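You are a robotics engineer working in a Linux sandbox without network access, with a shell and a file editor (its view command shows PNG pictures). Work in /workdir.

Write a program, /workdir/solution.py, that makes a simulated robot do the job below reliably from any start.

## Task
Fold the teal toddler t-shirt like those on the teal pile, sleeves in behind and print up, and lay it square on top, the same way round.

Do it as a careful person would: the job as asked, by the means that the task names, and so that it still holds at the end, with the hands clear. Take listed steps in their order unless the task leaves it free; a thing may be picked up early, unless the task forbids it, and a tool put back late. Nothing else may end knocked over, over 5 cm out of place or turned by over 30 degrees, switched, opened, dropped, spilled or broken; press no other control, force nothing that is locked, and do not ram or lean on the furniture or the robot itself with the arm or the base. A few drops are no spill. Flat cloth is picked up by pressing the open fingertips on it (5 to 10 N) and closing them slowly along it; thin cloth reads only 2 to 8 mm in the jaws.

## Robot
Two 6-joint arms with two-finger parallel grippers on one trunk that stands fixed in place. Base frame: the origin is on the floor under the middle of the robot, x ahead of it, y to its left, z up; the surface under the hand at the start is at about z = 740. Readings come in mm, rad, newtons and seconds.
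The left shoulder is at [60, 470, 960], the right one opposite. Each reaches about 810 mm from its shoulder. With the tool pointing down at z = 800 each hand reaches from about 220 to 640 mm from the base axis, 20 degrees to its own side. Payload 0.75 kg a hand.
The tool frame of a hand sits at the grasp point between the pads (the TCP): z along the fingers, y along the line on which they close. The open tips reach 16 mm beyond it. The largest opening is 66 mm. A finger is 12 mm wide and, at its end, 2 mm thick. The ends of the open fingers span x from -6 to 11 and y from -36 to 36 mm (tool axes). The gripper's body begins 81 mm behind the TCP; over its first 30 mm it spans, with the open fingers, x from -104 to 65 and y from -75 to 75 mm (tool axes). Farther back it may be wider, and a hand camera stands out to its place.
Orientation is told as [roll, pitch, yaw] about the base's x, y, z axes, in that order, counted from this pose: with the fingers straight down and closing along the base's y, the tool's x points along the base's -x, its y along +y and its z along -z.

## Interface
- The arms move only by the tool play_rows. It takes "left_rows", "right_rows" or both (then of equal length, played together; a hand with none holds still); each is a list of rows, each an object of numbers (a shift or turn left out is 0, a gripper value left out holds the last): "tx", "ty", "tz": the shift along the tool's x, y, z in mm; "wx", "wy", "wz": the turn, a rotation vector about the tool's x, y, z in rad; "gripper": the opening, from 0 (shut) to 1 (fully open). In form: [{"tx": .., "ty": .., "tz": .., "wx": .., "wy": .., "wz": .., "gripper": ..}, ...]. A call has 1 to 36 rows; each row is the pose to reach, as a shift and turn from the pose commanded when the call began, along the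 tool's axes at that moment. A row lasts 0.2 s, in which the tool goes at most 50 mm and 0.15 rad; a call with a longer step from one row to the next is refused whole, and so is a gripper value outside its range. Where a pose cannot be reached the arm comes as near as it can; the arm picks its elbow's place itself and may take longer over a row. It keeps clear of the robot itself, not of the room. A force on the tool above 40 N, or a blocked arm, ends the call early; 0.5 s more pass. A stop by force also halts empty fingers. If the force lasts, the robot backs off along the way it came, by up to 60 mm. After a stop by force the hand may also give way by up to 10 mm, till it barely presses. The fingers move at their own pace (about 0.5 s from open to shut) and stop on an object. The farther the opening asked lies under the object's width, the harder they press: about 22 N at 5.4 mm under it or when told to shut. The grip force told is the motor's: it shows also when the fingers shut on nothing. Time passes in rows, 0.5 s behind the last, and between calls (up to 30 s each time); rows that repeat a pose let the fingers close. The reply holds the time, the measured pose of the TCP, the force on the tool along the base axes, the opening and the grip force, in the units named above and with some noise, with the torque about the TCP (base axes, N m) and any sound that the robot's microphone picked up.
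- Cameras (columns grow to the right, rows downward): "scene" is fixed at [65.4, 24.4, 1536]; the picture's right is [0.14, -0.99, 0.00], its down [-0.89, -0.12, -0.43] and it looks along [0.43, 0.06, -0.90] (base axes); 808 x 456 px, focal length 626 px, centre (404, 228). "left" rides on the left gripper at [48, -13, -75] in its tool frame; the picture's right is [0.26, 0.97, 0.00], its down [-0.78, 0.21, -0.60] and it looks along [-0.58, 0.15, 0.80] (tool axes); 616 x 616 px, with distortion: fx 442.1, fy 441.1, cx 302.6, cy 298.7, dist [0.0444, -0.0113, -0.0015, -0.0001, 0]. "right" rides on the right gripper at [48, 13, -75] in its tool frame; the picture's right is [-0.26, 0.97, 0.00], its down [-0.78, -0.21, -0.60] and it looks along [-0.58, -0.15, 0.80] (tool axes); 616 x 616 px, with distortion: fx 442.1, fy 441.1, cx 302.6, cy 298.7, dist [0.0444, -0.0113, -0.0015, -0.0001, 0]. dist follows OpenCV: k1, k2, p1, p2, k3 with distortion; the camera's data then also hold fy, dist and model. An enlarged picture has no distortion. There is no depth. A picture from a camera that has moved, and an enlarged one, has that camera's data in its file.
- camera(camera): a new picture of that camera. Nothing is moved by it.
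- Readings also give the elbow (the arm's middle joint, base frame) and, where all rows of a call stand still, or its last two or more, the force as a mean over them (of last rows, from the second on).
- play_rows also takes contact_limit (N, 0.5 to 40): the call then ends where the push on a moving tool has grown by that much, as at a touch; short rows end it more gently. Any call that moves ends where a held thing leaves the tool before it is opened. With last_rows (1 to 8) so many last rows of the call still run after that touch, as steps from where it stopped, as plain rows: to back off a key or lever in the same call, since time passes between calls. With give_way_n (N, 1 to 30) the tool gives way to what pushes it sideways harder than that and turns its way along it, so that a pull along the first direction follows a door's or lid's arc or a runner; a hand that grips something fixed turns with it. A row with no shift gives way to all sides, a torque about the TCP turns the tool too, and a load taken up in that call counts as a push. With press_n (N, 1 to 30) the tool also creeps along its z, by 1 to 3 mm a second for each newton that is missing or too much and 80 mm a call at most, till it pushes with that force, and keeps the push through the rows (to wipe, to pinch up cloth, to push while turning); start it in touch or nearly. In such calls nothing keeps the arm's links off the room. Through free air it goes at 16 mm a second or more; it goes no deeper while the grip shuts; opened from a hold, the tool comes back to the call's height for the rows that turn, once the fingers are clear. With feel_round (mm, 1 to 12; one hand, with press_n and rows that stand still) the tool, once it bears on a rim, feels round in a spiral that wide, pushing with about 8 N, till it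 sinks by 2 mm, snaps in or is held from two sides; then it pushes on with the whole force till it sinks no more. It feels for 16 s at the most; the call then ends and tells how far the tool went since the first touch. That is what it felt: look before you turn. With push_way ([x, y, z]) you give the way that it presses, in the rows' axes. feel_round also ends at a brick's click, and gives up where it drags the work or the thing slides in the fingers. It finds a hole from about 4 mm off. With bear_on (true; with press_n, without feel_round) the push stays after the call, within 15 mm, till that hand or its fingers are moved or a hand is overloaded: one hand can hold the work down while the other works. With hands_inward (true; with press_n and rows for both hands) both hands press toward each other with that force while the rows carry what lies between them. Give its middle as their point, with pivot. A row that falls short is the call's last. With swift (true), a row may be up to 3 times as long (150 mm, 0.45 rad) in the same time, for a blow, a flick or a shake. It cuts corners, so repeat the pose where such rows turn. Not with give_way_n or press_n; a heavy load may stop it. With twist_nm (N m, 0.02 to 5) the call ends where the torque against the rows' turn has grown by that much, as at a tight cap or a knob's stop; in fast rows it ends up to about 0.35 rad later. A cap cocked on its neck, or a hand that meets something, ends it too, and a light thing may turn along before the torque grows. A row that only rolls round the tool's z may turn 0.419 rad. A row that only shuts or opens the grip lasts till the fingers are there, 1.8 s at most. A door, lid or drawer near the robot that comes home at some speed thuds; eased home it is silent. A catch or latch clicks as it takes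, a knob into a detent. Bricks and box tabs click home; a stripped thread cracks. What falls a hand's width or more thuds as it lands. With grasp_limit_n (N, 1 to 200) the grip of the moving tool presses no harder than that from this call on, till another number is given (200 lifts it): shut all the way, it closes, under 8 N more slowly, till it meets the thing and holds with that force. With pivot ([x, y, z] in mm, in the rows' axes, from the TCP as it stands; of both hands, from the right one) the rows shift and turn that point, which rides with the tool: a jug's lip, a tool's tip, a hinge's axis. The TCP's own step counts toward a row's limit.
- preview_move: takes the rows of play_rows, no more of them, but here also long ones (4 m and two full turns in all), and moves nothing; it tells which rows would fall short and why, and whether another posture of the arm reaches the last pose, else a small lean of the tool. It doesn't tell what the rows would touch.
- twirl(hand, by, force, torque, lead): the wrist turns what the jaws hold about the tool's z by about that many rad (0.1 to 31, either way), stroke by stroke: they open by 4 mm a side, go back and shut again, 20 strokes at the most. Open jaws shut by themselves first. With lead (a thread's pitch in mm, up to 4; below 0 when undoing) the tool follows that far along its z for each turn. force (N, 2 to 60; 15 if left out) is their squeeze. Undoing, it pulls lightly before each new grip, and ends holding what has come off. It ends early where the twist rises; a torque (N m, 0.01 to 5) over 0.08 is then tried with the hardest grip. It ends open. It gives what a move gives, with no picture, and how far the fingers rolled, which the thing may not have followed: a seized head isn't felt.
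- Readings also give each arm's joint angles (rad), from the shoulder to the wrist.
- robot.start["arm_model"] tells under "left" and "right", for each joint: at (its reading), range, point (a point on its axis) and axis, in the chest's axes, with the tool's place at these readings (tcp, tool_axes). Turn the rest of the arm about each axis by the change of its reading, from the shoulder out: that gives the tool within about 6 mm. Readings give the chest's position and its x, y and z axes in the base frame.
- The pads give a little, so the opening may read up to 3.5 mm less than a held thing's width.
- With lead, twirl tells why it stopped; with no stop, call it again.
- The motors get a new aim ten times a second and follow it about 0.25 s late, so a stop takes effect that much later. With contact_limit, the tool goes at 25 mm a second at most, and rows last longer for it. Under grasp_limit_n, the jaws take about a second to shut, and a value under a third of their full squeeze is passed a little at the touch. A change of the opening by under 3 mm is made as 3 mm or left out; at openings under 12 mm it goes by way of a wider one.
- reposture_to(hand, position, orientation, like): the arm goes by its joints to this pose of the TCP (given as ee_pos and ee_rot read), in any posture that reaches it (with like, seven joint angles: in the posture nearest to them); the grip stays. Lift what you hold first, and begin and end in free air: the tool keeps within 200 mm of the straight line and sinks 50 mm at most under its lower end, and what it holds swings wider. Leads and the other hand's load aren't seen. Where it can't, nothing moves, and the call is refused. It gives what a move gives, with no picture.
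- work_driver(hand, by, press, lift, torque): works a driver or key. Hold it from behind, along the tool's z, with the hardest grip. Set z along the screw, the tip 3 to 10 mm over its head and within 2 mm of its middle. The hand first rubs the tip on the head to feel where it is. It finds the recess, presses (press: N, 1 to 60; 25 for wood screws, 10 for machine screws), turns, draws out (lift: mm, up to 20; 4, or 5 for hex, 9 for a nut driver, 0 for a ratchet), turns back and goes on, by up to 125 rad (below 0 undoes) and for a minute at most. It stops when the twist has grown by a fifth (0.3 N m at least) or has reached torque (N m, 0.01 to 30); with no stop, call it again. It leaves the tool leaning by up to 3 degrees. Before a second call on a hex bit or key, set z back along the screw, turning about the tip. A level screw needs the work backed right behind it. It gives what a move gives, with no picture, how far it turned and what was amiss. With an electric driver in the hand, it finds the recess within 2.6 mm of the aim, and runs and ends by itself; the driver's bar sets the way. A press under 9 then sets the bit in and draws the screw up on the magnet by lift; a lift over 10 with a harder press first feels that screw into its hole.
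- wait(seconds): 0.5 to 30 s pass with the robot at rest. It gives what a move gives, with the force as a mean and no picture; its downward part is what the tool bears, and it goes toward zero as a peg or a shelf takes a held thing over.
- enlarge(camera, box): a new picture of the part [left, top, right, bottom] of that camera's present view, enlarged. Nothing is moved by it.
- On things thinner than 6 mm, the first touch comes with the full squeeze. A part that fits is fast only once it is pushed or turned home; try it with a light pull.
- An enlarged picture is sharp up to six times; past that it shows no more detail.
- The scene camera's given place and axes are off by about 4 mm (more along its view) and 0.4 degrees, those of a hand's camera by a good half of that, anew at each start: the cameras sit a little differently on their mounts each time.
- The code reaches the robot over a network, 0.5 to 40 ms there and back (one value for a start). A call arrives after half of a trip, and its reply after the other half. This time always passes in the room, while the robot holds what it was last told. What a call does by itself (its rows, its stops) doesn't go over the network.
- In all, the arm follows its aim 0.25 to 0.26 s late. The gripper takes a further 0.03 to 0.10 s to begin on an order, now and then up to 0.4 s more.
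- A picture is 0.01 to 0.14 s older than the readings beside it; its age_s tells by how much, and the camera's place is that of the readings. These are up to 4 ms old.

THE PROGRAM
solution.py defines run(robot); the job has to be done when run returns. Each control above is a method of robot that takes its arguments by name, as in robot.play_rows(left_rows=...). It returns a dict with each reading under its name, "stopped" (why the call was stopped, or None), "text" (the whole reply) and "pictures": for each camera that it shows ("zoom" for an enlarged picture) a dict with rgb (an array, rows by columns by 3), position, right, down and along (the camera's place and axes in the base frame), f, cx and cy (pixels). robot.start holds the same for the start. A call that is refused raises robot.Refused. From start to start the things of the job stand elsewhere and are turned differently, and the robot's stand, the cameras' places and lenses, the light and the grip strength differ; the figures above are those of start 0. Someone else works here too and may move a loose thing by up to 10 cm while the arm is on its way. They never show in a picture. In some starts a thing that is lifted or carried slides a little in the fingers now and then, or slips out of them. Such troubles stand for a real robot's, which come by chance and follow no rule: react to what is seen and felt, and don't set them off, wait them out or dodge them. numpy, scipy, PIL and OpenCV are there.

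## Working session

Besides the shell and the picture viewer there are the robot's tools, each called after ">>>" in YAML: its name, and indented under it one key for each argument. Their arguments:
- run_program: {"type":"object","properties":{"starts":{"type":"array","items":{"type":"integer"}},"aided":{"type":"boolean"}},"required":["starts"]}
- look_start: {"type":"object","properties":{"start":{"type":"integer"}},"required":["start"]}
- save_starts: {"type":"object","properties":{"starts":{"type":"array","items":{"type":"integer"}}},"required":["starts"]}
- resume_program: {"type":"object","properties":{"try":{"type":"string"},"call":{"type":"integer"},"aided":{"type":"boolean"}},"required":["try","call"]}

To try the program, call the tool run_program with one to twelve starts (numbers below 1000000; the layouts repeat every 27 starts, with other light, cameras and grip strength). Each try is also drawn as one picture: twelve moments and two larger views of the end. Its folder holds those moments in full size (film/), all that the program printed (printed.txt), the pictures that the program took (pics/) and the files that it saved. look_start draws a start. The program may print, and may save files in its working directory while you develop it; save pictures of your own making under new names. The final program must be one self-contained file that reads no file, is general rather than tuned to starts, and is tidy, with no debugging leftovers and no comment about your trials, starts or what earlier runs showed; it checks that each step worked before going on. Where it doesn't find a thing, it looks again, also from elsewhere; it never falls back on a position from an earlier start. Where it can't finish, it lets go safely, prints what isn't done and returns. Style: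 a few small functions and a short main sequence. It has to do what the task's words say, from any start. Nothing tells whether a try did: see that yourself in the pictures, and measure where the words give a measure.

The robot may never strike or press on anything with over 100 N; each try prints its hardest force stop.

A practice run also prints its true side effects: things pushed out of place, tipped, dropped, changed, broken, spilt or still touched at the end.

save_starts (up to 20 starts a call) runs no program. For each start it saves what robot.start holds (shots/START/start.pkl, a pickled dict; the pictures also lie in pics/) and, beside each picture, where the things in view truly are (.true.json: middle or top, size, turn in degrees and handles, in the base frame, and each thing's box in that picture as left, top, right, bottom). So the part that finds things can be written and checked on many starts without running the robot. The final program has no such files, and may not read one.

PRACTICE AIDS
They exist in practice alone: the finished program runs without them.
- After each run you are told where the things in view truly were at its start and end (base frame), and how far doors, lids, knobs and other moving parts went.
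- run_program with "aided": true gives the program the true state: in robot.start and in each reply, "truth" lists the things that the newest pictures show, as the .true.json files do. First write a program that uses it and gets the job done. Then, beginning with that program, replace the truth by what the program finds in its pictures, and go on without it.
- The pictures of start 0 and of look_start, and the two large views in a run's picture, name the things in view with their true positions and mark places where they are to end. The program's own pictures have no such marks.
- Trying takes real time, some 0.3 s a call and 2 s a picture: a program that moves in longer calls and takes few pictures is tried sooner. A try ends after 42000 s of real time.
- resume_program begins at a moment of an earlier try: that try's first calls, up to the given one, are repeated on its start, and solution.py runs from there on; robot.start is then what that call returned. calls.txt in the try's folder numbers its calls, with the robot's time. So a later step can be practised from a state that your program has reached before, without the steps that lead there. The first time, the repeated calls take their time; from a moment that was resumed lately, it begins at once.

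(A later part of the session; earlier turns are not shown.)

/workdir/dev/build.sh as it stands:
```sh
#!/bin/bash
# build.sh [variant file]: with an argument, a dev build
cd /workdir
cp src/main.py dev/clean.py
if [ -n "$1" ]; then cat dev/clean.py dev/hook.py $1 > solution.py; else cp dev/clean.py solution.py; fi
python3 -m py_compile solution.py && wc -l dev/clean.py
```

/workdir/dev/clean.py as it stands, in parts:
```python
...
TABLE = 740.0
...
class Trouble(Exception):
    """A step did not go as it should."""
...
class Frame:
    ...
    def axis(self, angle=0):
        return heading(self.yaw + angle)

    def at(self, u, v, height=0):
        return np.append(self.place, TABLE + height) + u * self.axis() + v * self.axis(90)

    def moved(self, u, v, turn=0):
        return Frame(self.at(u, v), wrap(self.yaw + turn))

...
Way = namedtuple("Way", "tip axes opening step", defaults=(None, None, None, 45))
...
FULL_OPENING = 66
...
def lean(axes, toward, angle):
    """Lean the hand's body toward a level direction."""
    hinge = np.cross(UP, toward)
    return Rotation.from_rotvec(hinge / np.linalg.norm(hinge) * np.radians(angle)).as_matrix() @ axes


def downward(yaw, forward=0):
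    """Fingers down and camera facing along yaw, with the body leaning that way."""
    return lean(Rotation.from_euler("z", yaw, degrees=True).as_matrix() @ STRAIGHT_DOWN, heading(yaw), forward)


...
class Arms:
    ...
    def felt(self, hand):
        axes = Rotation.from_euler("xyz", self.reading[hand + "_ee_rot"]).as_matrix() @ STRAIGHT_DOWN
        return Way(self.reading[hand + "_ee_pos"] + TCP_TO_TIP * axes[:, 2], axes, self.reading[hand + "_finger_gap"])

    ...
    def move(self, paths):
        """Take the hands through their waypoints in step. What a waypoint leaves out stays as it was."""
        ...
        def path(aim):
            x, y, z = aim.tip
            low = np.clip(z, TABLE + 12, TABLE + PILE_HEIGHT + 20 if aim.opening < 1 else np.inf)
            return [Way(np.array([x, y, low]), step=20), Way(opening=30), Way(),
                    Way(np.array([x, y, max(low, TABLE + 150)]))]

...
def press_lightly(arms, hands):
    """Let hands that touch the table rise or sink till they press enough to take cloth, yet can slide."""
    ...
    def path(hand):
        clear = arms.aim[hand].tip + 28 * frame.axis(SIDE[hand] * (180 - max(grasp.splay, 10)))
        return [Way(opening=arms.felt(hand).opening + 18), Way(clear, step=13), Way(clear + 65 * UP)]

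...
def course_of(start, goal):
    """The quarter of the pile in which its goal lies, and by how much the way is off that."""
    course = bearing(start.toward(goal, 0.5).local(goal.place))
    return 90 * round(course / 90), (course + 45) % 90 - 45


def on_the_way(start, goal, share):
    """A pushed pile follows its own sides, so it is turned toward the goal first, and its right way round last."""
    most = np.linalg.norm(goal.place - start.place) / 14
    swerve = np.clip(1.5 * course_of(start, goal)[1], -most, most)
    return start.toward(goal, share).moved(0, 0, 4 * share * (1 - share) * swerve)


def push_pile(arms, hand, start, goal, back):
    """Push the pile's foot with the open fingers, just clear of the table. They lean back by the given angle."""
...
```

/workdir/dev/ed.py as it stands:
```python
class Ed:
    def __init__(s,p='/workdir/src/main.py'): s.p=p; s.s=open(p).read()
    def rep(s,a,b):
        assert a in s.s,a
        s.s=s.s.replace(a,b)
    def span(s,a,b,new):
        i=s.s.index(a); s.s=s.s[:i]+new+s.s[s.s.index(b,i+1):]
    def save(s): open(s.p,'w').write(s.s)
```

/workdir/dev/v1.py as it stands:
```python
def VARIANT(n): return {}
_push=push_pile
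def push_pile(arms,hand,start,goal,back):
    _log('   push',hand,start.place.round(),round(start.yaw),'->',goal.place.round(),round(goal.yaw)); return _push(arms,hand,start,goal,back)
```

```bash
cd /workdir && python3 - <<'E'
import sys; sys.path.insert(0,'dev')
from ed import Ed
e=Ed()
e.span('def push_pile(','class Pile:','''def push_pile(arms, hand, start, goal, back):
    """Push the pile's foot with the open fingers, which lean back by the given angle.

    On the table they jam, and too high over it they take only the top shirt. So they feel for the table first,
    and their height is set right after each short stretch.
    """
    side = course_of(start, goal)[0]
    depth = 84 if side % 180 else 93

    def way(share, gap, height, step):
        pile = on_the_way(start, goal, share)
        facing = pile.moved(0, 0, side)
        axes = lean(downward(facing.yaw if side % 180 else pile.yaw), facing.axis(180), back if side else 0)
        return Way(facing.at(-depth - 6 - gap, 0, height), axes, FULL_OPENING, step)

    run_up, ahead = 54 if side else 24, Way(axes=downward(0))
    arms.move({hand: [ahead, way(0, run_up, 140, 45), way(0, run_up, 40, 30), way(0, run_up, -4, 11), Way()]})
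    press_lightly(arms, [hand])
    level = height = arms.height(hand) + SKIM
    if level > SKIM + 16:
        raise Trouble("the fingers have come down on the pile")
    arms.move({hand: [way(0, run_up, height, 12)]})
    shares = np.linspace(0, 1, int(np.linalg.norm(goal.place - start.place) / 50) + 2)[1:]
    for share, gap in [(0, run_up * 0.6), (0, run_up * 0.2)] + [(share, 0) for share in shares]:
        arms.move({hand: [way(share, gap, height, 18)]})
        height += 0.7 * (level - arms.height(hand))
    arms.move({hand: [way(1, 25, 20, 15), way(1, 30, 150, 40), ahead]})


''')
e.rep('''    def pressing(self, hand):''','''    def height(self, hand):
        return self.felt(hand).tip[2] - TABLE

    def pressing(self, hand):''')
e.rep('''# ---------------------------------------------------------------- moving the pile

''','''# ---------------------------------------------------------------- moving the pile

SKIM = 4


''')
e.save()
E
dev/build.sh && python3 dev/dry2.py
```

```text
874 dev/clean.py
0 255 {'left plate': (10.2, '93lay_on_pile.release'), 'right plate': (13.6, '93lay_on_pile.release')}
1 244 {'left plate': (13.6, '87lay_on_pile.release'), 'right plate': (13.6, '87lay_on_pile.release')}
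2 242 {'left plate': (6.1, '85lay_on_pile.release')}
3 252 {'left plate': (13.6, '89lay_on_pile.release'), 'right plate': (2.8, '117put_back.push.push_pile')}
4 245 {'left plate': (13.0, '87lay_on_pile.release'), 'right plate': (13.6, '87lay_on_pile.release')}
5 244 {'left plate': (6.1, '86lay_on_pile.release')}
6 245 {'left plate': (6.1, '86lay_on_pile.release')}
7 274 {'left plate': (6.1, '103lay_on_pile.release')}
8 241 {'left plate': (10.6, '85lay_on_pile.release'), 'right plate': (13.6, '85lay_on_pile.release'), 'right table': (14.2, '63meet_pile.bring.slide')}
9 259 {'left plate': (6.1, '94lay_on_pile.release')}
10 243 {'left plate': (6.1, '85lay_on_pile.release')}
11 244 {'left plate': (6.1, '86lay_on_pile.release')}
12 246 {'left plate': (9.3, '87lay_on_pile.release'), 'right plate': (13.6, '87lay_on_pile.release')}
13 245 {'left plate': (13.6, '87lay_on_pile.release'), 'right plate': (13.6, '87lay_on_pile.release')}
20 248 {'left plate': (6.1, '88lay_on_pile.release'), 'right plate': (9.4, '104put_back.push.push_pile')}
21 257 {'left plate': (13.6, '94lay_on_pile.release'), 'right plate': (-0.1, '77meet_pile.fetch.push.push_pile'), 'right table': (14.9, '15centre.bring.slide')}
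22 251 {'left plate': (6.1, '88lay_on_pile.release')}
23 258 {'left plate': (7.1, '94lay_on_pile.release')}
```

```bash
cd /workdir && cp dev/main_037.py dev/clean.py && python3 dev/dry2.py ONLY=3 && python3 dev/dry2.py ONLY=21 && python3 dev/dry2.py ONLY=20; cat dev/kin.py | head -70
```

```text
3 235 {'left plate': (13.6, '76lay_on_pile.release'), 'right plate': (2.8, '87put_back.push.push_pile')}
21 242 {'left plate': (13.6, '80lay_on_pile.release'), 'right plate': (3.0, '72meet_pile.fetch.push.push_pile'), 'right table': (14.9, '10centre.bring.slide')}
20 232 {'left plate': (6.1, '76lay_on_pile.release'), 'right plate': (13.5, '86put_back.push.push_pile')}
import numpy as np
SH={'left':np.array([60,470,960.]),'right':np.array([60,-470,960.])}
def joints(h,tip,R):
    """az, q2, q3, q4, q5, q6 (deg) on the start's branch"""
    w=tip-216*R[:,2]-SH[h]; az=np.arctan2(w[1],w[0]); r=np.hypot(w[0],w[1]); d=np.hypot(r,w[2])
    c=(306**2+d*d-300**2)/(2*306*d)
    if c>1: return None
    up=np.arctan2(r,w[2])-np.arccos(c); e=np.array([np.cos(az),np.sin(az),0]); z=np.array([0,0,1.])
    E=306*(np.sin(up)*e+np.cos(up)*z); f=(w-E)/300; a=np.cross(z,e); dn=np.cross(a,f)
    t=R[:,2]; q5=np.arccos(t@f); q4=np.arctan2(t@a,t@dn)
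    a2=np.cross(f,t); a2/=np.linalg.norm(a2)
    q6=np.arctan2(np.cross(a2,R[:,1])@t,a2@R[:,1])
    return np.degrees([az,up-0.196,np.arccos(np.clip(E@f/306,-1,1)),q4,q5,q6])
BODY=np.array([[x,y,z] for x in(-104,-50,0,65) for y in(-75,0,75) for z in(-97,-127)]+[[85,y,-95] for y in(-30,30)]+[[x,y,-160] for x in(-104,40) for y in(-40,40)]+[[0,y,0] for y in(-36,36)],float)
class Check:
    def __init__(s): s.worst={}; s.prev={}
    def note(s,k,v,tag):
        if k not in s.worst or v<s.worst[k][0]: s.worst[k]=(round(float(v),1),tag)
    def row(s,P,tag):
        for h,(p,R) in P.items():
            q=joints(h,p,R)
            if q is None: s.note(h+' reach',-99,tag); continue
            s.note(h+' q2',70-q[1],tag); s.note(h+' q5',126-q[4],tag); s.note(h+' q5min',q[4],tag)
            if h in s.prev: q[5]+=360*np.round((s.prev[h][5]-q[5])/360)
            s.note(h+' roll',175-abs(q[5]),tag); s.prev[h]=q
            B=p+BODY@R.T; s.note(h+' plate',np.max([B[:,0]-180,B[:,2]-850],0).min(),tag); s.note(h+' table',B[:-2,2].min()-740,tag)
        A,B=[p+BODY@R.T for p,R in P.values()]; n=P['left'][0]-P['right'][0]; n[2]=0; n/=np.linalg.norm(n)
        s.note('hands',(A@n).min()-(B@n).max(),tag)
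if __name__=='__main__':
    import pickle; from scipy.spatial.transform import Rotation as Rot
    for s in(0,1):
      st=pickle.load(open(f'/workdir/shots/{s}/start.pkl','rb'))
      for h in SH:
        R=Rot.from_euler('xyz',st[h+'_ee_rot']).as_matrix()@np.diag([-1,1,-1]); print(joints(h,np.array(st[h+'_ee_pos'])+16*R[:,2],R).round(1),np.degrees(st[h+'_joint angles']).round(1))
```

```bash
cd /workdir && dev/build.sh dev/v1.py && cp src/main.py dev/main_038.py
```

```text
874 dev/clean.py
```

>>> run_program:
  starts: [300,303,307,279,274,275,324,325,326,331,332,336]
  aided: true

```text
start 300: the program ran to its end; ended at 294 s after 201 calls; force stops 0; side effects: none; picture: runs/038_start300/film.png
truly, at the start (base frame, mm): teal toddler t-shirt middle [435.0, -54.0, 742.0], its own corners (two of the hem, then the upper outer ends) [[220.0, -191.0, 742.0], [241.0, 110.0, 742.0], [551.0, 168.0, 743.0], [520.0, -291.0, 743.0]], the middle of its top edge [614.0, -67.0, 742.0], 100% lying open; folded teal t-shirt middle [339.0, -520.0, 770.0], turned -61.0 degrees; folded teal t-shirt middle [339.0, -513.0, 750.0], turned -63.0 degrees
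truly, at the end (base frame, mm): teal toddler t-shirt middle [335.0, -551.0, 792.0], its own corners (two of the hem, then the upper outer ends) [[390.0, -472.0, 790.0], [426.0, -544.0, 790.0], [335.0, -575.0, 786.0], [289.0, -526.0, 790.0]], the middle of its top edge [428.0, -511.0, 786.0], 30% lying open; folded teal t-shirt middle [347.0, -549.0, 770.0], turned -66.0 degrees; folded teal t-shirt middle [345.0, -546.0, 750.0], turned -67.0 degrees

start 303: the program ran to its end; ended at 286 s after 189 calls; force stops 0; side effects: none; picture: runs/038_start303/film.png
truly, at the start (base frame, mm): teal toddler t-shirt middle [413.0, -26.0, 742.0], its own corners (two of the hem, then the upper outer ends) [[187.0, -142.0, 742.0], [234.0, 155.0, 742.0], [549.0, 186.0, 743.0], [477.0, -269.0, 743.0]], the middle of its top edge [591.0, -54.0, 742.0], 100% lying open; folded teal t-shirt middle [439.0, -407.0, 770.0], turned -62.0 degrees; folded teal t-shirt middle [440.0, -399.0, 750.0], turned -64.0 degrees
truly, at the end (base frame, mm): teal toddler t-shirt middle [440.0, -405.0, 792.0], its own corners (two of the hem, then the upper outer ends) [[483.0, -330.0, 790.0], [522.0, -387.0, 790.0], [432.0, -403.0, 785.0], [430.0, -364.0, 789.0]], the middle of its top edge [535.0, -365.0, 783.0], 31% lying open; folded teal t-shirt middle [452.0, -400.0, 750.0], turned -64.0 degrees

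start 307: the program ran to its end; ended at 290 s after 202 calls; force stops 1, the hardest at 45 N; side effects: none; picture: runs/038_start307/film.png
truly, at the start (base frame, mm): teal toddler t-shirt middle [444.0, 47.0, 742.0], its own corners (two of the hem, then the upper outer ends) [[303.0, -165.0, 742.0], [201.0, 119.0, 742.0], [461.0, 298.0, 743.0], [618.0, -135.0, 743.0]], the middle of its top edge [614.0, 108.0, 742.0], 100% lying open; folded teal t-shirt middle [440.0, -382.0, 770.0], turned -74.0 degrees; folded teal t-shirt middle [443.0, -372.0, 750.0], turned -76.0 degrees
truly, at the end (base frame, mm): teal toddler t-shirt middle [436.0, -371.0, 792.0], its own corners (two of the hem, then the upper outer ends) [[512.0, -331.0, 789.0], [527.0, -382.0, 789.0], [428.0, -397.0, 788.0], [414.0, -342.0, 791.0]], the middle of its top edge [531.0, -345.0, 789.0], 29% lying open; folded teal t-shirt middle [446.0, -358.0, 770.0], turned -71.0 degrees; folded teal t-shirt middle [450.0, -354.0, 750.0], turned -75.0 degrees

start 279: the program ran to its end; ended at 337 s after 223 calls; force stops 1, the hardest at 40 N; side effects: none; picture: runs/038_start279/film.png
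truly, at the start (base frame, mm): teal toddler t-shirt middle [438.0, 72.0, 742.0], its own corners (two of the hem, then the upper outer ends) [[192.0, 8.0, 742.0], [303.0, 288.0, 742.0], [617.0, 249.0, 743.0], [448.0, -179.0, 743.0]], the middle of its top edge [606.0, 6.0, 742.0], 100% lying open; folded teal t-shirt middle [463.0, -377.0, 770.0], turned -70.0 degrees; folded teal t-shirt middle [466.0, -366.0, 750.0], turned -73.0 degrees
truly, at the end (base frame, mm): teal toddler t-shirt middle [443.0, -392.0, 792.0], its own corners (two of the hem, then the upper outer ends) [[512.0, -334.0, 790.0], [530.0, -401.0, 790.0], [453.0, -385.0, 785.0], [436.0, -367.0, 788.0]], the middle of its top edge [540.0, -375.0, 783.0], 30% lying open; folded teal t-shirt middle [454.0, -387.0, 770.0], turned -75.0 degrees; folded teal t-shirt middle [455.0, -382.0, 750.0], turned -75.0 degrees

start 274: the program ran to its end; ended at 281 s after 190 calls; force stops 0; side effects: none; picture: runs/038_start274/film.png
truly, at the start (base frame, mm): teal toddler t-shirt middle [442.0, 28.0, 742.0], its own corners (two of the hem, then the upper outer ends) [[244.0, -132.0, 742.0], [230.0, 169.0, 743.0], [532.0, 263.0, 743.0], [554.0, -197.0, 743.0]], the middle of its top edge [622.0, 37.0, 742.0], 100% lying open; folded teal t-shirt middle [357.0, -430.0, 770.0], turned -92.0 degrees
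truly, at the end (base frame, mm): teal toddler t-shirt middle [369.0, -424.0, 792.0], its own corners (two of the hem, then the upper outer ends) [[446.0, -402.0, 789.0], [439.0, -470.0, 789.0], [359.0, -442.0, 797.0], [374.0, -396.0, 786.0]], the middle of its top edge [473.0, -433.0, 783.0], 31% lying open; folded teal t-shirt middle [391.0, -422.0, 770.0], turned -93.0 degrees; folded teal t-shirt middle [399.0, -425.0, 750.0], turned -95.0 degrees

start 275: the program ran to its end; ended at 278 s after 189 calls; force stops 0; side effects: none; picture: runs/038_start275/film.png
truly, at the start (base frame, mm): teal toddler t-shirt middle [438.0, 49.0, 742.0], its own corners (two of the hem, then the upper outer ends) [[217.0, -77.0, 742.0], [251.0, 222.0, 742.0], [564.0, 267.0, 743.0], [512.0, -191.0, 743.0]], the middle of its top edge [617.0, 29.0, 742.0], 100% lying open; folded teal t-shirt middle [454.0, -430.0, 770.0], turned -81.0 degrees; folded teal t-shirt middle [459.0, -420.0, 750.0], turned -84.0 degrees
truly, at the end (base frame, mm): teal toddler t-shirt middle [454.0, -410.0, 792.0], its own corners (two of the hem, then the upper outer ends) [[529.0, -382.0, 790.0], [533.0, -427.0, 789.0], [473.0, -461.0, 792.0], [423.0, -383.0, 792.0]], the middle of its top edge [550.0, -390.0, 783.0], 30% lying open; folded teal t-shirt middle [462.0, -404.0, 770.0], turned -82.0 degrees; folded teal t-shirt middle [467.0, -397.0, 750.0], turned -81.0 degrees

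start 324: the program ran to its end; ended at 350 s after 244 calls; force stops 0; side effects: pressed pile was pushed out of place; picture: runs/038_start324/film.png
truly, at the start (base frame, mm): teal toddler t-shirt middle [439.0, 89.0, 742.0], its own corners (two of the hem, then the upper outer ends) [[215.0, -33.0, 742.0], [256.0, 265.0, 743.0], [570.0, 303.0, 743.0], [508.0, -153.0, 743.0]], the middle of its top edge [617.0, 64.0, 742.0], 100% lying open; folded teal t-shirt middle [377.0, -301.0, 770.0], turned -104.0 degrees; folded teal t-shirt middle [381.0, -298.0, 750.0], turned -107.0 degrees
truly, at the end (base frame, mm): teal toddler t-shirt middle [496.0, -5.0, 752.0], its own corners (two of the hem, then the upper outer ends) [[576.0, 20.0, 749.0], [567.0, -24.0, 749.0], [494.0, -23.0, 748.0], [487.0, 21.0, 745.0]], the middle of its top edge [595.0, -13.0, 742.0], 28% lying open; folded teal t-shirt middle [303.0, -15.0, 770.0], turned -88.0 degrees; folded teal t-shirt middle [310.0, -23.0, 750.0], turned -89.0 degrees
The shirt is not folded neatly on the pile: the pile is not to be seen
The pile is not back in its place: the pile is not to be seen

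start 325: the program ran to its end; ended at 275 s after 190 calls; force stops 0; side effects: none; picture: runs/038_start325/film.png
truly, at the start (base frame, mm): teal toddler t-shirt middle [433.0, 64.0, 742.0], its own corners (two of the hem, then the upper outer ends) [[233.0, -93.0, 742.0], [223.0, 208.0, 743.0], [526.0, 298.0, 743.0], [542.0, -162.0, 743.0]], the middle of its top edge [613.0, 70.0, 742.0], 100% lying open; folded teal t-shirt middle [320.0, -409.0, 770.0], turned -94.0 degrees; folded teal t-shirt middle [325.0, -404.0, 750.0], turned -96.0 degrees
truly, at the end (base frame, mm): teal toddler t-shirt middle [330.0, -414.0, 792.0], its own corners (two of the hem, then the upper outer ends) [[408.0, -392.0, 789.0], [406.0, -461.0, 790.0], [334.0, -418.0, 786.0], [312.0, -363.0, 790.0]], the middle of its top edge [431.0, -423.0, 783.0], 31% lying open; folded teal t-shirt middle [346.0, -411.0, 770.0], turned -95.0 degrees; folded teal t-shirt middle [352.0, -413.0, 750.0], turned -96.0 degrees

start 326: the program ran to its end; ended at 278 s after 188 calls; force stops 0; side effects: none; picture: runs/038_start326/film.png
truly, at the start (base frame, mm): teal toddler t-shirt middle [454.0, 43.0, 742.0], its own corners (two of the hem, then the upper outer ends) [[244.0, -101.0, 742.0], [254.0, 200.0, 743.0], [562.0, 270.0, 743.0], [548.0, -190.0, 743.0]], the middle of its top edge [634.0, 37.0, 742.0], 100% lying open; folded teal t-shirt middle [424.0, -363.0, 770.0], turned -79.0 degrees; folded teal t-shirt middle [429.0, -354.0, 750.0], turned -82.0 degrees
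truly, at the end (base frame, mm): teal toddler t-shirt middle [411.0, -372.0, 792.0], its own corners (two of the hem, then the upper outer ends) [[487.0, -340.0, 790.0], [494.0, -391.0, 790.0], [435.0, -393.0, 786.0], [356.0, -321.0, 790.0]], the middle of its top edge [508.0, -354.0, 782.0], 29% lying open; folded teal t-shirt middle [429.0, -372.0, 770.0], turned -83.0 degrees; folded teal t-shirt middle [433.0, -368.0, 750.0], turned -83.0 degrees

start 331: the program ran to its end; ended at 318 s after 209 calls; force stops 0; side effects: none; picture: runs/038_start331/film.png
truly, at the start (base frame, mm): teal toddler t-shirt middle [454.0, 135.0, 742.0], its own corners (two of the hem, then the upper outer ends) [[307.0, -72.0, 742.0], [213.0, 214.0, 743.0], [479.0, 385.0, 743.0], [622.0, -53.0, 743.0]], the middle of its top edge [626.0, 191.0, 742.0], 100% lying open; folded teal t-shirt middle [421.0, -275.0, 770.0], turned -58.0 degrees; folded teal t-shirt middle [422.0, -269.0, 750.0], turned -61.0 degrees
truly, at the end (base frame, mm): teal toddler t-shirt middle [407.0, -272.0, 793.0], its own corners (two of the hem, then the upper outer ends) [[473.0, -209.0, 789.0], [484.0, -242.0, 789.0], [394.0, -275.0, 785.0], [361.0, -265.0, 786.0]], the middle of its top edge [489.0, -228.0, 787.0], 28% lying open; folded teal t-shirt middle [425.0, -273.0, 770.0], turned -62.0 degrees; folded teal t-shirt middle [430.0, -270.0, 750.0], turned -61.0 degrees

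start 332: the program ran to its end; ended at 275 s after 188 calls; force stops 0; side effects: none; picture: runs/038_start332/film.png
truly, at the start (base frame, mm): teal toddler t-shirt middle [420.0, 64.0, 742.0], its own corners (two of the hem, then the upper outer ends) [[191.0, -46.0, 742.0], [246.0, 250.0, 742.0], [561.0, 272.0, 743.0], [477.0, -181.0, 743.0]], the middle of its top edge [597.0, 31.0, 742.0], 100% lying open; folded teal t-shirt middle [368.0, -359.0, 770.0], turned -86.0 degrees; folded teal t-shirt middle [374.0, -353.0, 750.0], turned -89.0 degrees
truly, at the end (base frame, mm): teal toddler t-shirt middle [364.0, -360.0, 792.0], its own corners (two of the hem, then the upper outer ends) [[442.0, -326.0, 789.0], [449.0, -388.0, 790.0], [374.0, -343.0, 786.0], [333.0, -342.0, 785.0]], the middle of its top edge [464.0, -348.0, 782.0], 29% lying open; folded teal t-shirt middle [374.0, -367.0, 770.0], turned -88.0 degrees; folded teal t-shirt middle [379.0, -365.0, 750.0], turned -89.0 degrees

start 336: the program ran to its end; ended at 285 s after 194 calls; force stops 0; side effects: none; picture: runs/038_start336/film.png
truly, at the start (base frame, mm): teal toddler t-shirt middle [415.0, -52.0, 742.0], its own corners (two of the hem, then the upper outer ends) [[242.0, -239.0, 742.0], [185.0, 57.0, 742.0], [470.0, 193.0, 743.0], [558.0, -259.0, 743.0]], the middle of its top edge [591.0, -18.0, 742.0], 100% lying open; folded teal t-shirt middle [394.0, -474.0, 770.0], turned -93.0 degrees; folded teal t-shirt middle [399.0, -470.0, 750.0], turned -95.0 degrees
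truly, at the end (base frame, mm): teal toddler t-shirt middle [405.0, -474.0, 792.0], its own corners (two of the hem, then the upper outer ends) [[493.0, -447.0, 790.0], [499.0, -509.0, 790.0], [416.0, -462.0, 786.0], [391.0, -450.0, 785.0]], the middle of its top edge [499.0, -469.0, 789.0], 29% lying open; folded teal t-shirt middle [417.0, -461.0, 770.0], turned -85.0 degrees; folded teal t-shirt middle [425.0, -457.0, 750.0], turned -84.0 degrees
```

```bash
cd /workdir; grep TROUBLE runs/038*/log.txt | cut -c1-220; for s in 300 303 307 274 336; do echo "== $s"; grep -E "push" runs/038_start$s/log.txt | grep -v "^#[0-9]* pic" | sed 's/.push.push_pile.push_pile//' | cut -c1-130; done
```

```text
runs/038_start279/log.txt:TROUBLE fold_in_half.pinch stopped in row 6 (left hand): the force on the tool passed its limit at 40 N (the readings are from after the stop); the commanded pose is now the measured one
runs/038_start279/log.txt:TROUBLE lay_on_pile.release stopped in row 4 (left hand): the arm was blocked (arm near the robot's body); the commanded pose is now the measured one
runs/038_start307/log.txt:TROUBLE fold_in.pinch stopped in row 4 (left hand): the force on the tool passed its limit at 45 N (the readings are from after the stop); the commanded pose is now the measured one
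runs/038_start324/log.txt:TROUBLE fetch.see the pile is not to be seen
runs/038_start324/log.txt:TROUBLE fetch.spot.spot_pile the pile is not to be seen
runs/038_start324/log.txt:TROUBLE fetch.spot.spot_pile the pile is not to be seen
runs/038_start324/log.txt:TROUBLE put_back.spot.spot_pile the pile is not to be seen
runs/038_start324/log.txt:TROUBLE put_back.spot.spot_pile the pile is not to be seen
runs/038_start324/log.txt:TROUBLE put_back.spot.spot_pile the pile is not to be seen
== 300
   push right [ 342. -536.] 31 -> [331. -15.] 1
#122 t=187.2 fetch R [ 418 -659  736] e=[4 3 6] F=[-1  0 18] g=66.0/1  
#123 t=188.1 fetch.press_lightly R [ 418 -659  738] e=[4 3 4] F=[-2  1 14] g=66.0/1  
#124 t=188.8 fetch R [ 418 -659  746] e=[ 3  3 -4] F=[ 5 -3  3] g=65.6/0  
#125 t=189.7 fetch R [ 406 -641  746] e=[ 4 -1 -4] F=[13 -9  0] g=65.6/0  
#126 t=190.6 fetch R [ 395 -622  749] e=[ 1  2 -7] F=[12 -8 -2] g=65.6/0  
#127 t=191.8 fetch R [ 374 -573  752] e=[-1  3 -7] F=[10 -4 -6] g=65.6/0  
#128 t=193.1 fetch R [ 360 -529  752] e=[-1  3 -6] F=[ 8 -3 -7] g=65.6/0  
#129 t=194.3 fetch R [ 348 -484  752] e=[ 0  3 -4] F=[ 9 -2 -4] g=65.6/0  
#130 t=195.4 fetch R [ 338 -437  751] e=[ 1  1 -2] F=[ 4  0 -6] g=65.6/0  
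#131 t=196.5 fetch R [ 330 -389  749] e=[1 1 0] F=[ 1 -1 -1] g=65.6/0  
#132 t=197.7 fetch R [ 324 -341  747] e=[1 0 3] F=[-8 -6  3] g=65.6/0  
#133 t=198.8 fetch R [ 321 -294  744] e=[ 4 -2  6] F=[ -7 -10  10] g=65.6/0  
#134 t=199.9 fetch R [ 321 -246  741] e=[ 7 -3  9] F=[ -7 -12  13] g=66.0/0  
#135 t=201.0 fetch R [ 322 -199  738] e=[10 -3 11] F=[ -6 -16  17] g=66.0/0  
#136 t=202.1 fetch R [ 326 -152  736] e=[11 -3 14] F=[ -6 -16  17] g=66.0/1  
#137 t=203.2 fetch R [ 333 -105  734] e=[14 -4 16] F=[ -5 -17  17] g=65.6/0  
#138 t=207.6 fetch R [ 333 -135  890] e=[ -2  -2 -11] F=[ 2  3 -4] g=65.6/0  
   push left [353. -17.] 3 -> [ 349. -175.] -12
#169 t=245.4 put_back L [346 127 736] e=[ 1 -4  7] F=[-1  1  5] g=64.3/0  
#170 t=246.3 put_back.press_lightly L [346 127 733] e=[ 1 -4  7] F=[-1  2  4] g=64.3/0  
#171 t=247.2 put_back.press_lightly L [346 127 730] e=[ 1 -4 10] F=[-2  6 11] g=64.3/0  
#172 t=248.1 put_back L [346 127 744] e=[-1 -1 -4] F=[ 6 -6 -8] g=64.3/1  
#173 t=249.2 put_back L [347 105 744] e=[1 0 5] F=[-8  9  4] g=64.3/0  
#174 t=250.1 put_back L [348  84 740] e=[ 0 -1  6] F=[-8 10  3] g=64.3/0  
#175 t=251.2 put_back L [347  33 738] e=[2 1 6] F=[-10  12   2] g=64.3/0  
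#176 t=252.3 put_back L [350  -6 738] e=[2 2 6] F=[-9 14  3] g=64.3/0  
#177 t=253.4 put_back L [357 -46 738] e=[2 2 6] F=[-11  17   3] g=64.3/0  
#178 t=254.6 put_back L [368 -87 738] e=[2 1 5] F=[-13  20   4] g=64.3/0  
#179 t=259.1 put_back L [374 -57 890] e=[1 1 5] F=[-11  20  -3] g=64.3/0  
   push right [ 356. -183.] -5 -> [ 354. -536.] 31
#184 t=270.8 put_back R [368 -40 736] e=[4 2 7] F=[4 7 8] g=66.0/0  
#185 t=271.7 put_back.press_lightly R [368 -40 732] e=[ 5  3 10] F=[ 9 17 13] g=64.9/0  
#186 t=272.6 put_back R [368 -40 747] e=[2 0 1] F=[-13 -23   3] g=66.0/0  
#187 t=273.6 put_back R [366 -61 747] e=[-1  7 -2] F=[13 25  1] g=66.0/0  
#188 t=274.5 put_back R [365 -83 748] e=[-3  7 -3] F=[11 23  1] g=66.0/0  
#189 t=275.8 put_back R [ 370 -138  749] e=[ 0  2 -5] F=[11 16 -2] g=66.0/0  
#190 t=276.9 put_back R [ 373 -183  751] e=[-1  3 -6] F=[12 15 -4] g=66.0/0  
#191 t=278.0 put_back R [ 372 -227  752] e=[-2  3 -7] F=[10 14 -5] g=66.0/0  
#192 t=279.1 put_back R [ 367 -270  753] e=[-2  3 -7] F=[ 9 10 -5] g=66.0/0  
#193 t=280.3 put_back R [ 357 -314  753] e=[ 0  2 -6] F=[ 9  8 -6] g=66.0/0  
#194 t=281.4 put_back R [ 344 -359  753] e=[-1  3 -4] F=[ 7  7 -6] g=66.0/0  
#195 t=282.5 put_back R [ 327 -407  751] e=[ 1  3 -3] F=[ 9  5 -6] g=66.0/0  
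#196 t=283.8 put_back R [ 307 -460  750] e=[ 1  4 -3] F=[ 8  6 -7] g=66.0/0  
#197 t=287.1 put_back R [ 292 -434  890] e=[-2  1  0] F=[-9  0 -3] g=66.0/0  
== 303
   push right [ 439. -412.] 24 -> [336. -52.] 15
#119 t=186.2 fetch R [ 497 -544  736] e=[4 2 5] F=[0 0 5] g=64.2/0  
#120 t=187.2 fetch.press_lightly R [ 497 -544  733] e=[4 2 7] F=[-2 -1 10] g=64.5/1  
#121 t=187.9 fetch R [ 497 -544  744] e=[ 2  3 -4] F=[ 2 -1 -2] g=64.2/0  
#122 t=188.9 fetch R [ 489 -524  744] e=[ 1 -3 -4] F=[14 -5 -1] g=64.2/0  
#123 t=189.8 fetch R [ 480 -504  747] e=[-1  0 -8] F=[13 -2 -5] g=64.2/0  
#124 t=191.2 fetch R [ 458 -451  751] e=[-2  0 -8] F=[13  0 -5] g=64.2/0  
#125 t=192.3 fetch R [ 441 -408  752] e=[-1  0 -6] F=[12  0 -6] g=64.2/0  
#126 t=193.4 fetch R [ 425 -364  751] e=[-1 -2 -5] F=[12  2 -5] g=64.2/0  
#127 t=194.6 fetch R [ 410 -319  750] e=[ 0 -3 -2] F=[ 1 -2  0] g=64.2/0  
#128 t=195.8 fetch R [ 396 -275  748] e=[ 3 -2  4] F=[-9 -6  4] g=64.2/0  
#129 t=197.0 fetch R [ 383 -230  742] e=[ 7 -5  9] F=[ -7 -12  10] g=64.2/0  
#130 t=198.2 fetch R [ 371 -184  737] e=[14 -9 14] F=[ -7 -19  21] g=64.2/1  
#131 t=199.3 fetch R [ 360 -139  732] e=[18 -8 20] F=[ -4 -19  23] g=63.9/0  
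#132 t=204.1 fetch R [ 367 -168  890] e=[ -2  -2 -10] F=[ 1  1 -6] g=64.2/0  
   push left [329. -64.] 22 -> [ 364. -175.] 16
#161 t=241.7 put_back L [276  70 736] e=[ 4 -1  7] F=[-2  4  6] g=66.0/0  
#162 t=242.7 put_back.press_lightly L [276  70 733] e=[ 4 -2  9] F=[-2  5  8] g=66.0/0  
#163 t=243.6 put_back.press_lightly L [276  70 730] e=[ 4 -2 12] F=[-5 11 16] g=66.0/0  
#164 t=244.5 put_back L [276  70 746] e=[ 2  0 -4] F=[ 4 -6 -7] g=66.0/0  
#165 t=245.5 put_back L [284  50 746] e=[4 2 6] F=[-5 10  3] g=66.0/0  
#166 t=246.4 put_back L [292  30 742] e=[3 0 6] F=[-6 11  5] g=66.0/0  
#167 t=247.6 put_back L [313 -15 740] e=[1 1 7] F=[-7 12  3] g=66.0/0  
#168 t=248.7 put_back L [328 -51 740] e=[2 1 6] F=[-7 14  3] g=66.0/0  
#169 t=249.9 put_back L [340 -88 740] e=[2 2 6] F=[-8 16  4] g=66.0/0  
#170 t=253.8 put_back L [332 -59 890] e=[0 0 5] F=[-12  23  -4] g=66.0/0  
   push right [ 372. -190.] 18 -> [ 439. -412.] 24
#175 t=266.2 put_back R [327 -53 736] e=[3 0 7] F=[-3 -3  9] g=66.0/0  
#176 t=267.1 put_back.press_lightly R [327 -53 732] e=[ 3  0 11] F=[ -8 -10  14] g=66.0/0  
#177 t=268.1 put_back R [327 -53 747] e=[ 3 -1 -4] F=[0 2 1] g=66.0/0  
#178 t=269.0 put_back R [333 -74 747] e=[-3  5 -4] F=[ 6 21  0] g=66.0/0  
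#179 t=269.9 put_back R [340 -94 750] e=[-3  2 -7] F=[ 6 18 -2] g=66.0/0  
#180 t=271.3 put_back R [ 361 -148  753] e=[ 0 -1 -9] F=[ 8 14 -3] g=66.0/0  
#181 t=272.4 put_back R [ 376 -192  755] e=[  0  -1 -10] F=[ 8 13 -7] g=66.0/0  
#182 t=273.6 put_back R [ 388 -237  756] e=[-2  0 -8] F=[ 8 10 -7] g=66.0/0  
#183 t=274.7 put_back R [ 397 -282  756] e=[-2  2 -7] F=[ 9  9 -6] g=66.0/0  
#184 t=275.9 put_back R [ 403 -330  754] e=[ 0  0 -6] F=[ 8  9 -7] g=66.0/0  
#185 t=279.4 put_back R [ 391 -302  890] e=[-2 -1 -3] F=[-7 -3 -4] g=66.0/0  
== 307
   push right [ 428. -373.] 15 -> [336. -52.] 15
#133 t=192.8 fetch R [ 464 -513  736] e=[4 3 4] F=[-4  0 20] g=65.1/3  
#134 t=193.7 fetch.press_lightly R [ 464 -513  738] e=[3 3 2] F=[-3 -1 17] g=65.1/3  
#135 t=194.6 fetch.press_lightly R [ 464 -513  741] e=[ 3  3 -1] F=[-2  0 14] g=64.8/2  
#136 t=195.3 fetch R [ 464 -513  744] e=[ 3  3 -4] F=[ 2 -1  7] g=64.0/0  
#137 t=196.2 fetch R [ 458 -492  744] e=[ 5 -9 -4] F=[ 11 -12   7] g=64.0/0  
#138 t=197.2 fetch R [ 453 -471  747] e=[ 3 -6 -6] F=[11 -7  3] g=64.0/1  
#139 t=198.5 fetch R [ 438 -414  749] e=[ 1 -3 -9] F=[12 -3 -1] g=64.0/0  
#140 t=199.6 fetch R [ 426 -368  752] e=[  1   0 -10] F=[ 6  0 -4] g=63.7/0  
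#141 t=200.8 fetch R [ 414 -322  753] e=[-1  0 -9] F=[-6 -3 -2] g=64.0/0  
#142 t=202.1 fetch R [ 401 -276  753] e=[ 0  0 -2] F=[-8 -6  1] g=64.0/0  
#143 t=203.3 fetch R [ 387 -230  748] e=[ 3 -1  1] F=[-8 -8  3] g=63.7/0  
#144 t=204.4 fetch R [ 374 -185  744] e=[ 7 -3  5] F=[ -7 -11   7] g=63.7/0  
#145 t=205.5 fetch R [ 360 -139  741] e=[ 9 -3  8] F=[ -6 -13  10] g=64.0/0  
#146 t=210.2 fetch R [ 367 -168  890] e=[  1  -2 -13] F=[ 3  2 -4] g=64.0/0  
   push left [334. -63.] 18 -> [ 368. -175.] 17
#176 t=247.3 put_back L [290  74 736] e=[ 2 -1  7] F=[ 2 -2  5] g=63.3/0  
#177 t=248.2 put_back.press_lightly L [290  74 733] e=[2 0 6] F=[ 1 -1  6] g=63.3/0  
#178 t=249.6 put_back.press_lightly L [290  74 730] e=[ 1 -1  9] F=[-5  7 13] g=65.5/0  
#179 t=250.5 put_back L [290  74 743] e=[-1  2 -4] F=[ 3 -4 -5] g=66.1/0  
#180 t=251.4 put_back L [297  54 743] e=[0 5 3] F=[-5  9  4] g=66.1/0  
#181 t=252.4 put_back L [303  33 741] e=[0 5 3] F=[-4 10  4] g=66.1/0  
#182 t=253.5 put_back L [319 -14 740] e=[1 5 6] F=[-6 12  6] g=66.1/0  
#183 t=254.6 put_back L [331 -51 738] e=[2 3 7] F=[-7 15  8] g=66.1/0  
#184 t=255.7 put_back L [341 -89 737] e=[2 3 7] F=[-8 18  8] g=66.1/0  
#185 t=259.6 put_back L [331 -61 890] e=[0 1 2] F=[-12  22  -4] g=66.1/0  
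   push right [ 379. -182.] 20 -> [ 428. -373.] 15
#190 t=272.0 put_back R [331 -46 736] e=[4 1 9] F=[-6 -9 12] g=64.4/1  
#191 t=272.9 put_back R [331 -46 749] e=[ 4 -1 -4] F=[-1 -2  0] g=64.0/0  
#192 t=274.3 put_back R [338 -67 749] e=[-4  7 -4] F=[ 5 20  3] g=65.8/0  
#193 t=275.3 put_back R [345 -87 752] e=[-4  5 -7] F=[ 6 19 -1] g=65.8/0  
#194 t=276.6 put_back R [ 368 -143  755] e=[ -2  -1 -10] F=[ 9 13 -4] g=66.1/0  
#195 t=277.7 put_back R [ 383 -190  758] e=[ -2  -1 -12] F=[ 9 12 -7] g=66.1/0  
#196 t=278.8 put_back R [ 396 -238  760] e=[ -1   1 -13] F=[ 9 10 -7] g=66.1/0  
#197 t=279.9 put_back R [ 405 -286  761] e=[ -1   2 -13] F=[ 9  9 -6] g=66.1/0  
#198 t=283.6 put_back R [ 397 -257  890] e=[ -1  -1 -11] F=[-2 -1 -6] g=66.1/0  
== 274
   push right [ 360. -424.] -7 -> [331. -23.] 4
#118 t=180.0 fetch R [ 342 -566  736] e=[4 4 4] F=[-3 -1 22] g=63.8/0  
#119 t=180.9 fetch.press_lightly R [ 342 -566  738] e=[4 4 2] F=[-2 -1 18] g=64.1/0  
#120 t=181.8 fetch.press_lightly R [ 342 -566  740] e=[3 4 0] F=[-1 -2 16] g=64.3/0  
#121 t=182.5 fetch R [ 342 -566  744] e=[ 2  4 -4] F=[ 3 -3  3] g=65.6/1  
#122 t=183.4 fetch R [ 345 -545  744] e=[ 1 -1 -3] F=[  6 -11   2] g=65.3/0  
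#123 t=184.4 fetch R [ 347 -524  746] e=[ 0  2 -5] F=[ 7 -4 -5] g=65.5/0  
#124 t=185.7 fetch R [ 353 -469  748] e=[-4  2 -5] F=[ 4 -2 -9] g=65.5/0  
#125 t=186.8 fetch R [ 355 -424  749] e=[-4  2 -3] F=[-6 -2  0] g=65.5/0  
#126 t=187.9 fetch R [ 357 -380  747] e=[0 0 3] F=[-9 -6  6] g=65.5/0  
#127 t=189.0 fetch R [ 357 -335  743] e=[ 3 -2  7] F=[ -8 -10  12] g=65.3/0  
#128 t=190.1 fetch R [ 356 -290  738] e=[ 7 -2 11] F=[ -8 -14  16] g=65.2/0  
#129 t=191.2 fetch R [ 353 -246  734] e=[10 -4 14] F=[ -7 -16  20] g=65.2/0  
#130 t=192.3 fetch R [ 349 -201  731] e=[12 -4 17] F=[ -6 -18  21] g=65.2/0  
#131 t=193.5 fetch R [ 344 -157  728] e=[13 -4 19] F=[ -6 -17  22] g=65.5/0  
#132 t=194.6 fetch R [ 338 -113  726] e=[15 -3 22] F=[ -4 -20  23] g=65.6/0  
#133 t=198.9 fetch R [ 340 -142  890] e=[ -4  -1 -11] F=[ 2  3 -4] g=65.5/0  
   push left [322. -10.] 9 -> [ 337. -175.] 9
#162 t=237.4 put_back L [298 132 736] e=[ 4 -3  9] F=[0 1 5] g=65.5/0  
#163 t=238.3 put_back.press_lightly L [298 132 734] e=[ 4 -4 11] F=[-1  6 15] g=65.6/0  
#164 t=239.2 put_back L [298 132 749] e=[ 1  1 -5] F=[ 5 -4 -7] g=65.5/0  
#165 t=240.1 put_back L [302 110 749] e=[1 2 5] F=[-6  8  3] g=65.6/0  
#166 t=241.0 put_back L [305  89 745] e=[0 1 5] F=[-7 11  4] g=65.6/0  
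#167 t=242.2 put_back L [318  38 744] e=[3 1 6] F=[-8 12  6] g=65.6/0  
#168 t=243.3 put_back L [324  -3 743] e=[4 2 7] F=[-8 14  6] g=65.5/0  
#169 t=244.4 put_back L [326 -44 743] e=[4 2 7] F=[-9 17  6] g=65.6/0  
#170 t=245.6 put_back L [323 -86 742] e=[4 3 8] F=[-9 19  6] g=65.6/0  
#171 t=249.7 put_back L [319 -56 890] e=[-1  0  3] F=[-13  26  -5] g=65.6/0  
   push right [ 344. -175.] 9 -> [ 360. -424.] -7
#176 t=261.3 put_back R [320 -33 736] e=[1 1 7] F=[ -4 -12   8] g=66.0/0  
#177 t=262.2 put_back.press_lightly R [320 -33 732] e=[ 1  1 11] F=[-12 -24  11] g=66.0/0  
#178 t=263.2 put_back R [320 -33 747] e=[ 0 -1 -3] F=[ -6 -12   0] g=66.0/0  
#179 t=264.1 put_back R [323 -54 747] e=[-5  7 -4] F=[ 7 23  0] g=65.9/0  
#180 t=265.0 put_back R [327 -76 750] e=[-6  3 -7] F=[ 8 20 -2] g=65.9/0  
#181 t=266.3 put_back R [ 333 -136  753] e=[ -6  -1 -10] F=[ 8 15 -6] g=66.0/0  
#182 t=267.4 put_back R [ 340 -185  756] e=[-4  1 -9] F=[ 8 13 -7] g=66.0/0  
#183 t=268.6 put_back R [ 348 -234  756] e=[-4  1 -8] F=[ 8 10 -7] g=66.0/0  
#184 t=269.7 put_back R [ 359 -284  756] e=[-4  2 -9] F=[ 8  9 -6] g=66.0/0  
#185 t=270.8 put_back R [ 371 -334  756] e=[-5  4 -8] F=[10  8 -8] g=66.0/0  
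#186 t=275.1 put_back R [ 375 -304  890] e=[-2  2 -7] F=[ 8  4 -3] g=66.0/0  
== 336
   push right [ 386. -469.] -3 -> [332. -31.] 7
#120 t=179.9 fetch R [ 378 -613  736] e=[5 2 5] F=[ 2 -2 15] g=65.9/0  
#121 t=180.6 fetch R [ 378 -613  745] e=[ 4  3 -4] F=[ 5 -2 -4] g=65.9/0  
#122 t=181.6 fetch R [ 380 -591  745] e=[ 1 -2 -4] F=[  9 -12   1] g=65.9/0  
#123 t=182.5 fetch R [ 381 -569  748] e=[-1  3 -8] F=[10 -5 -4] g=65.9/0  
#124 t=183.8 fetch R [ 382 -510  751] e=[ 0  2 -5] F=[10 -3 -5] g=65.9/0  
#125 t=184.9 fetch R [ 381 -461  750] e=[ 0  2 -5] F=[12 -1 -5] g=65.9/0  
#126 t=186.1 fetch R [ 379 -412  749] e=[-3  1 -3] F=[-5 -2 -4] g=65.9/0  
#127 t=187.2 fetch R [ 376 -363  748] e=[1 1 3] F=[-11  -6   4] g=65.9/0  
#128 t=188.3 fetch R [ 372 -314  743] e=[2 0 5] F=[-10  -8   5] g=65.9/0  
#129 t=189.4 fetch R [ 367 -265  741] e=[ 7 -3  8] F=[ -7 -10   9] g=65.9/0  
#130 t=190.6 fetch R [ 360 -217  738] e=[10 -4 11] F=[ -7 -14  13] g=65.9/0  
#131 t=191.7 fetch R [ 352 -168  735] e=[13 -5 14] F=[ -7 -16  15] g=65.9/0  
#132 t=192.8 fetch R [ 343 -120  732] e=[16 -5 17] F=[ -6 -19  19] g=65.9/0  
#133 t=197.4 fetch R [ 347 -150  890] e=[ -2  -3 -11] F=[ 0  2 -5] g=65.9/0  
   push left [349. -40.] 5 -> [ 361. -175.] 8
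#168 t=242.9 put_back L [336 104 736] e=[ 3 -3 10] F=[ 0  2 12] g=64.2/1  
#169 t=243.8 put_back L [336 104 750] e=[ 1 -1 -4] F=[ 5 -5 -5] g=63.6/0  
#170 t=244.7 put_back L [338  82 750] e=[1 1 4] F=[-8  9  3] g=63.8/0  
#171 t=245.7 put_back L [340  61 747] e=[1 1 4] F=[-7 10  3] g=64.0/0  
#172 t=247.0 put_back L [346   5 746] e=[1 2 3] F=[-7 11  2] g=63.8/0  
#173 t=248.1 put_back L [349 -40 747] e=[3 3 3] F=[-9 14  4] g=63.8/0  
#174 t=249.2 put_back L [349 -86 747] e=[3 2 2] F=[-10  17   4] g=63.8/0  
#175 t=253.2 put_back L [344 -56 890] e=[0 0 2] F=[-14  23  -4] g=63.8/0  
   push right [ 354. -187.] 1 -> [ 386. -469.] -3
#180 t=265.6 put_back R [352 -43 736] e=[ 3  1 12] F=[-10 -16  13] g=63.8/0  
#181 t=266.5 put_back R [352 -43 752] e=[ 2 -1 -3] F=[-4 -7  1] g=63.8/0  
#182 t=267.4 put_back R [352 -65 752] e=[-2  5 -4] F=[12 25 -1] g=63.6/0  
#183 t=268.4 put_back R [353 -87 755] e=[-3  1 -7] F=[12 21 -4] g=63.6/0  
#184 t=269.8 put_back R [ 349 -145  758] e=[ -2  -1 -10] F=[10 14 -6] g=63.8/0  
#185 t=270.9 put_back R [ 350 -192  761] e=[-1  0 -9] F=[ 7 12 -7] g=63.8/0  
#186 t=272.0 put_back R [ 354 -240  761] e=[-1  2 -6] F=[ 8 12 -6] g=63.8/0  
#187 t=273.1 put_back R [ 363 -286  759] e=[ 1  5 -3] F=[ 9 12 -3] g=63.8/0  
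#188 t=274.3 put_back R [ 375 -332  757] e=[ 1  6 -2] F=[ 8  7 -3] g=63.8/0  
#189 t=275.4 put_back R [ 391 -379  755] e=[ 2  6 -1] F=[6 8 2] g=63.6/0  
#190 t=279.5 put_back R [ 393 -349  890] e=[-2  0 -6] F=[-1  0 -6] g=63.8/0  
```

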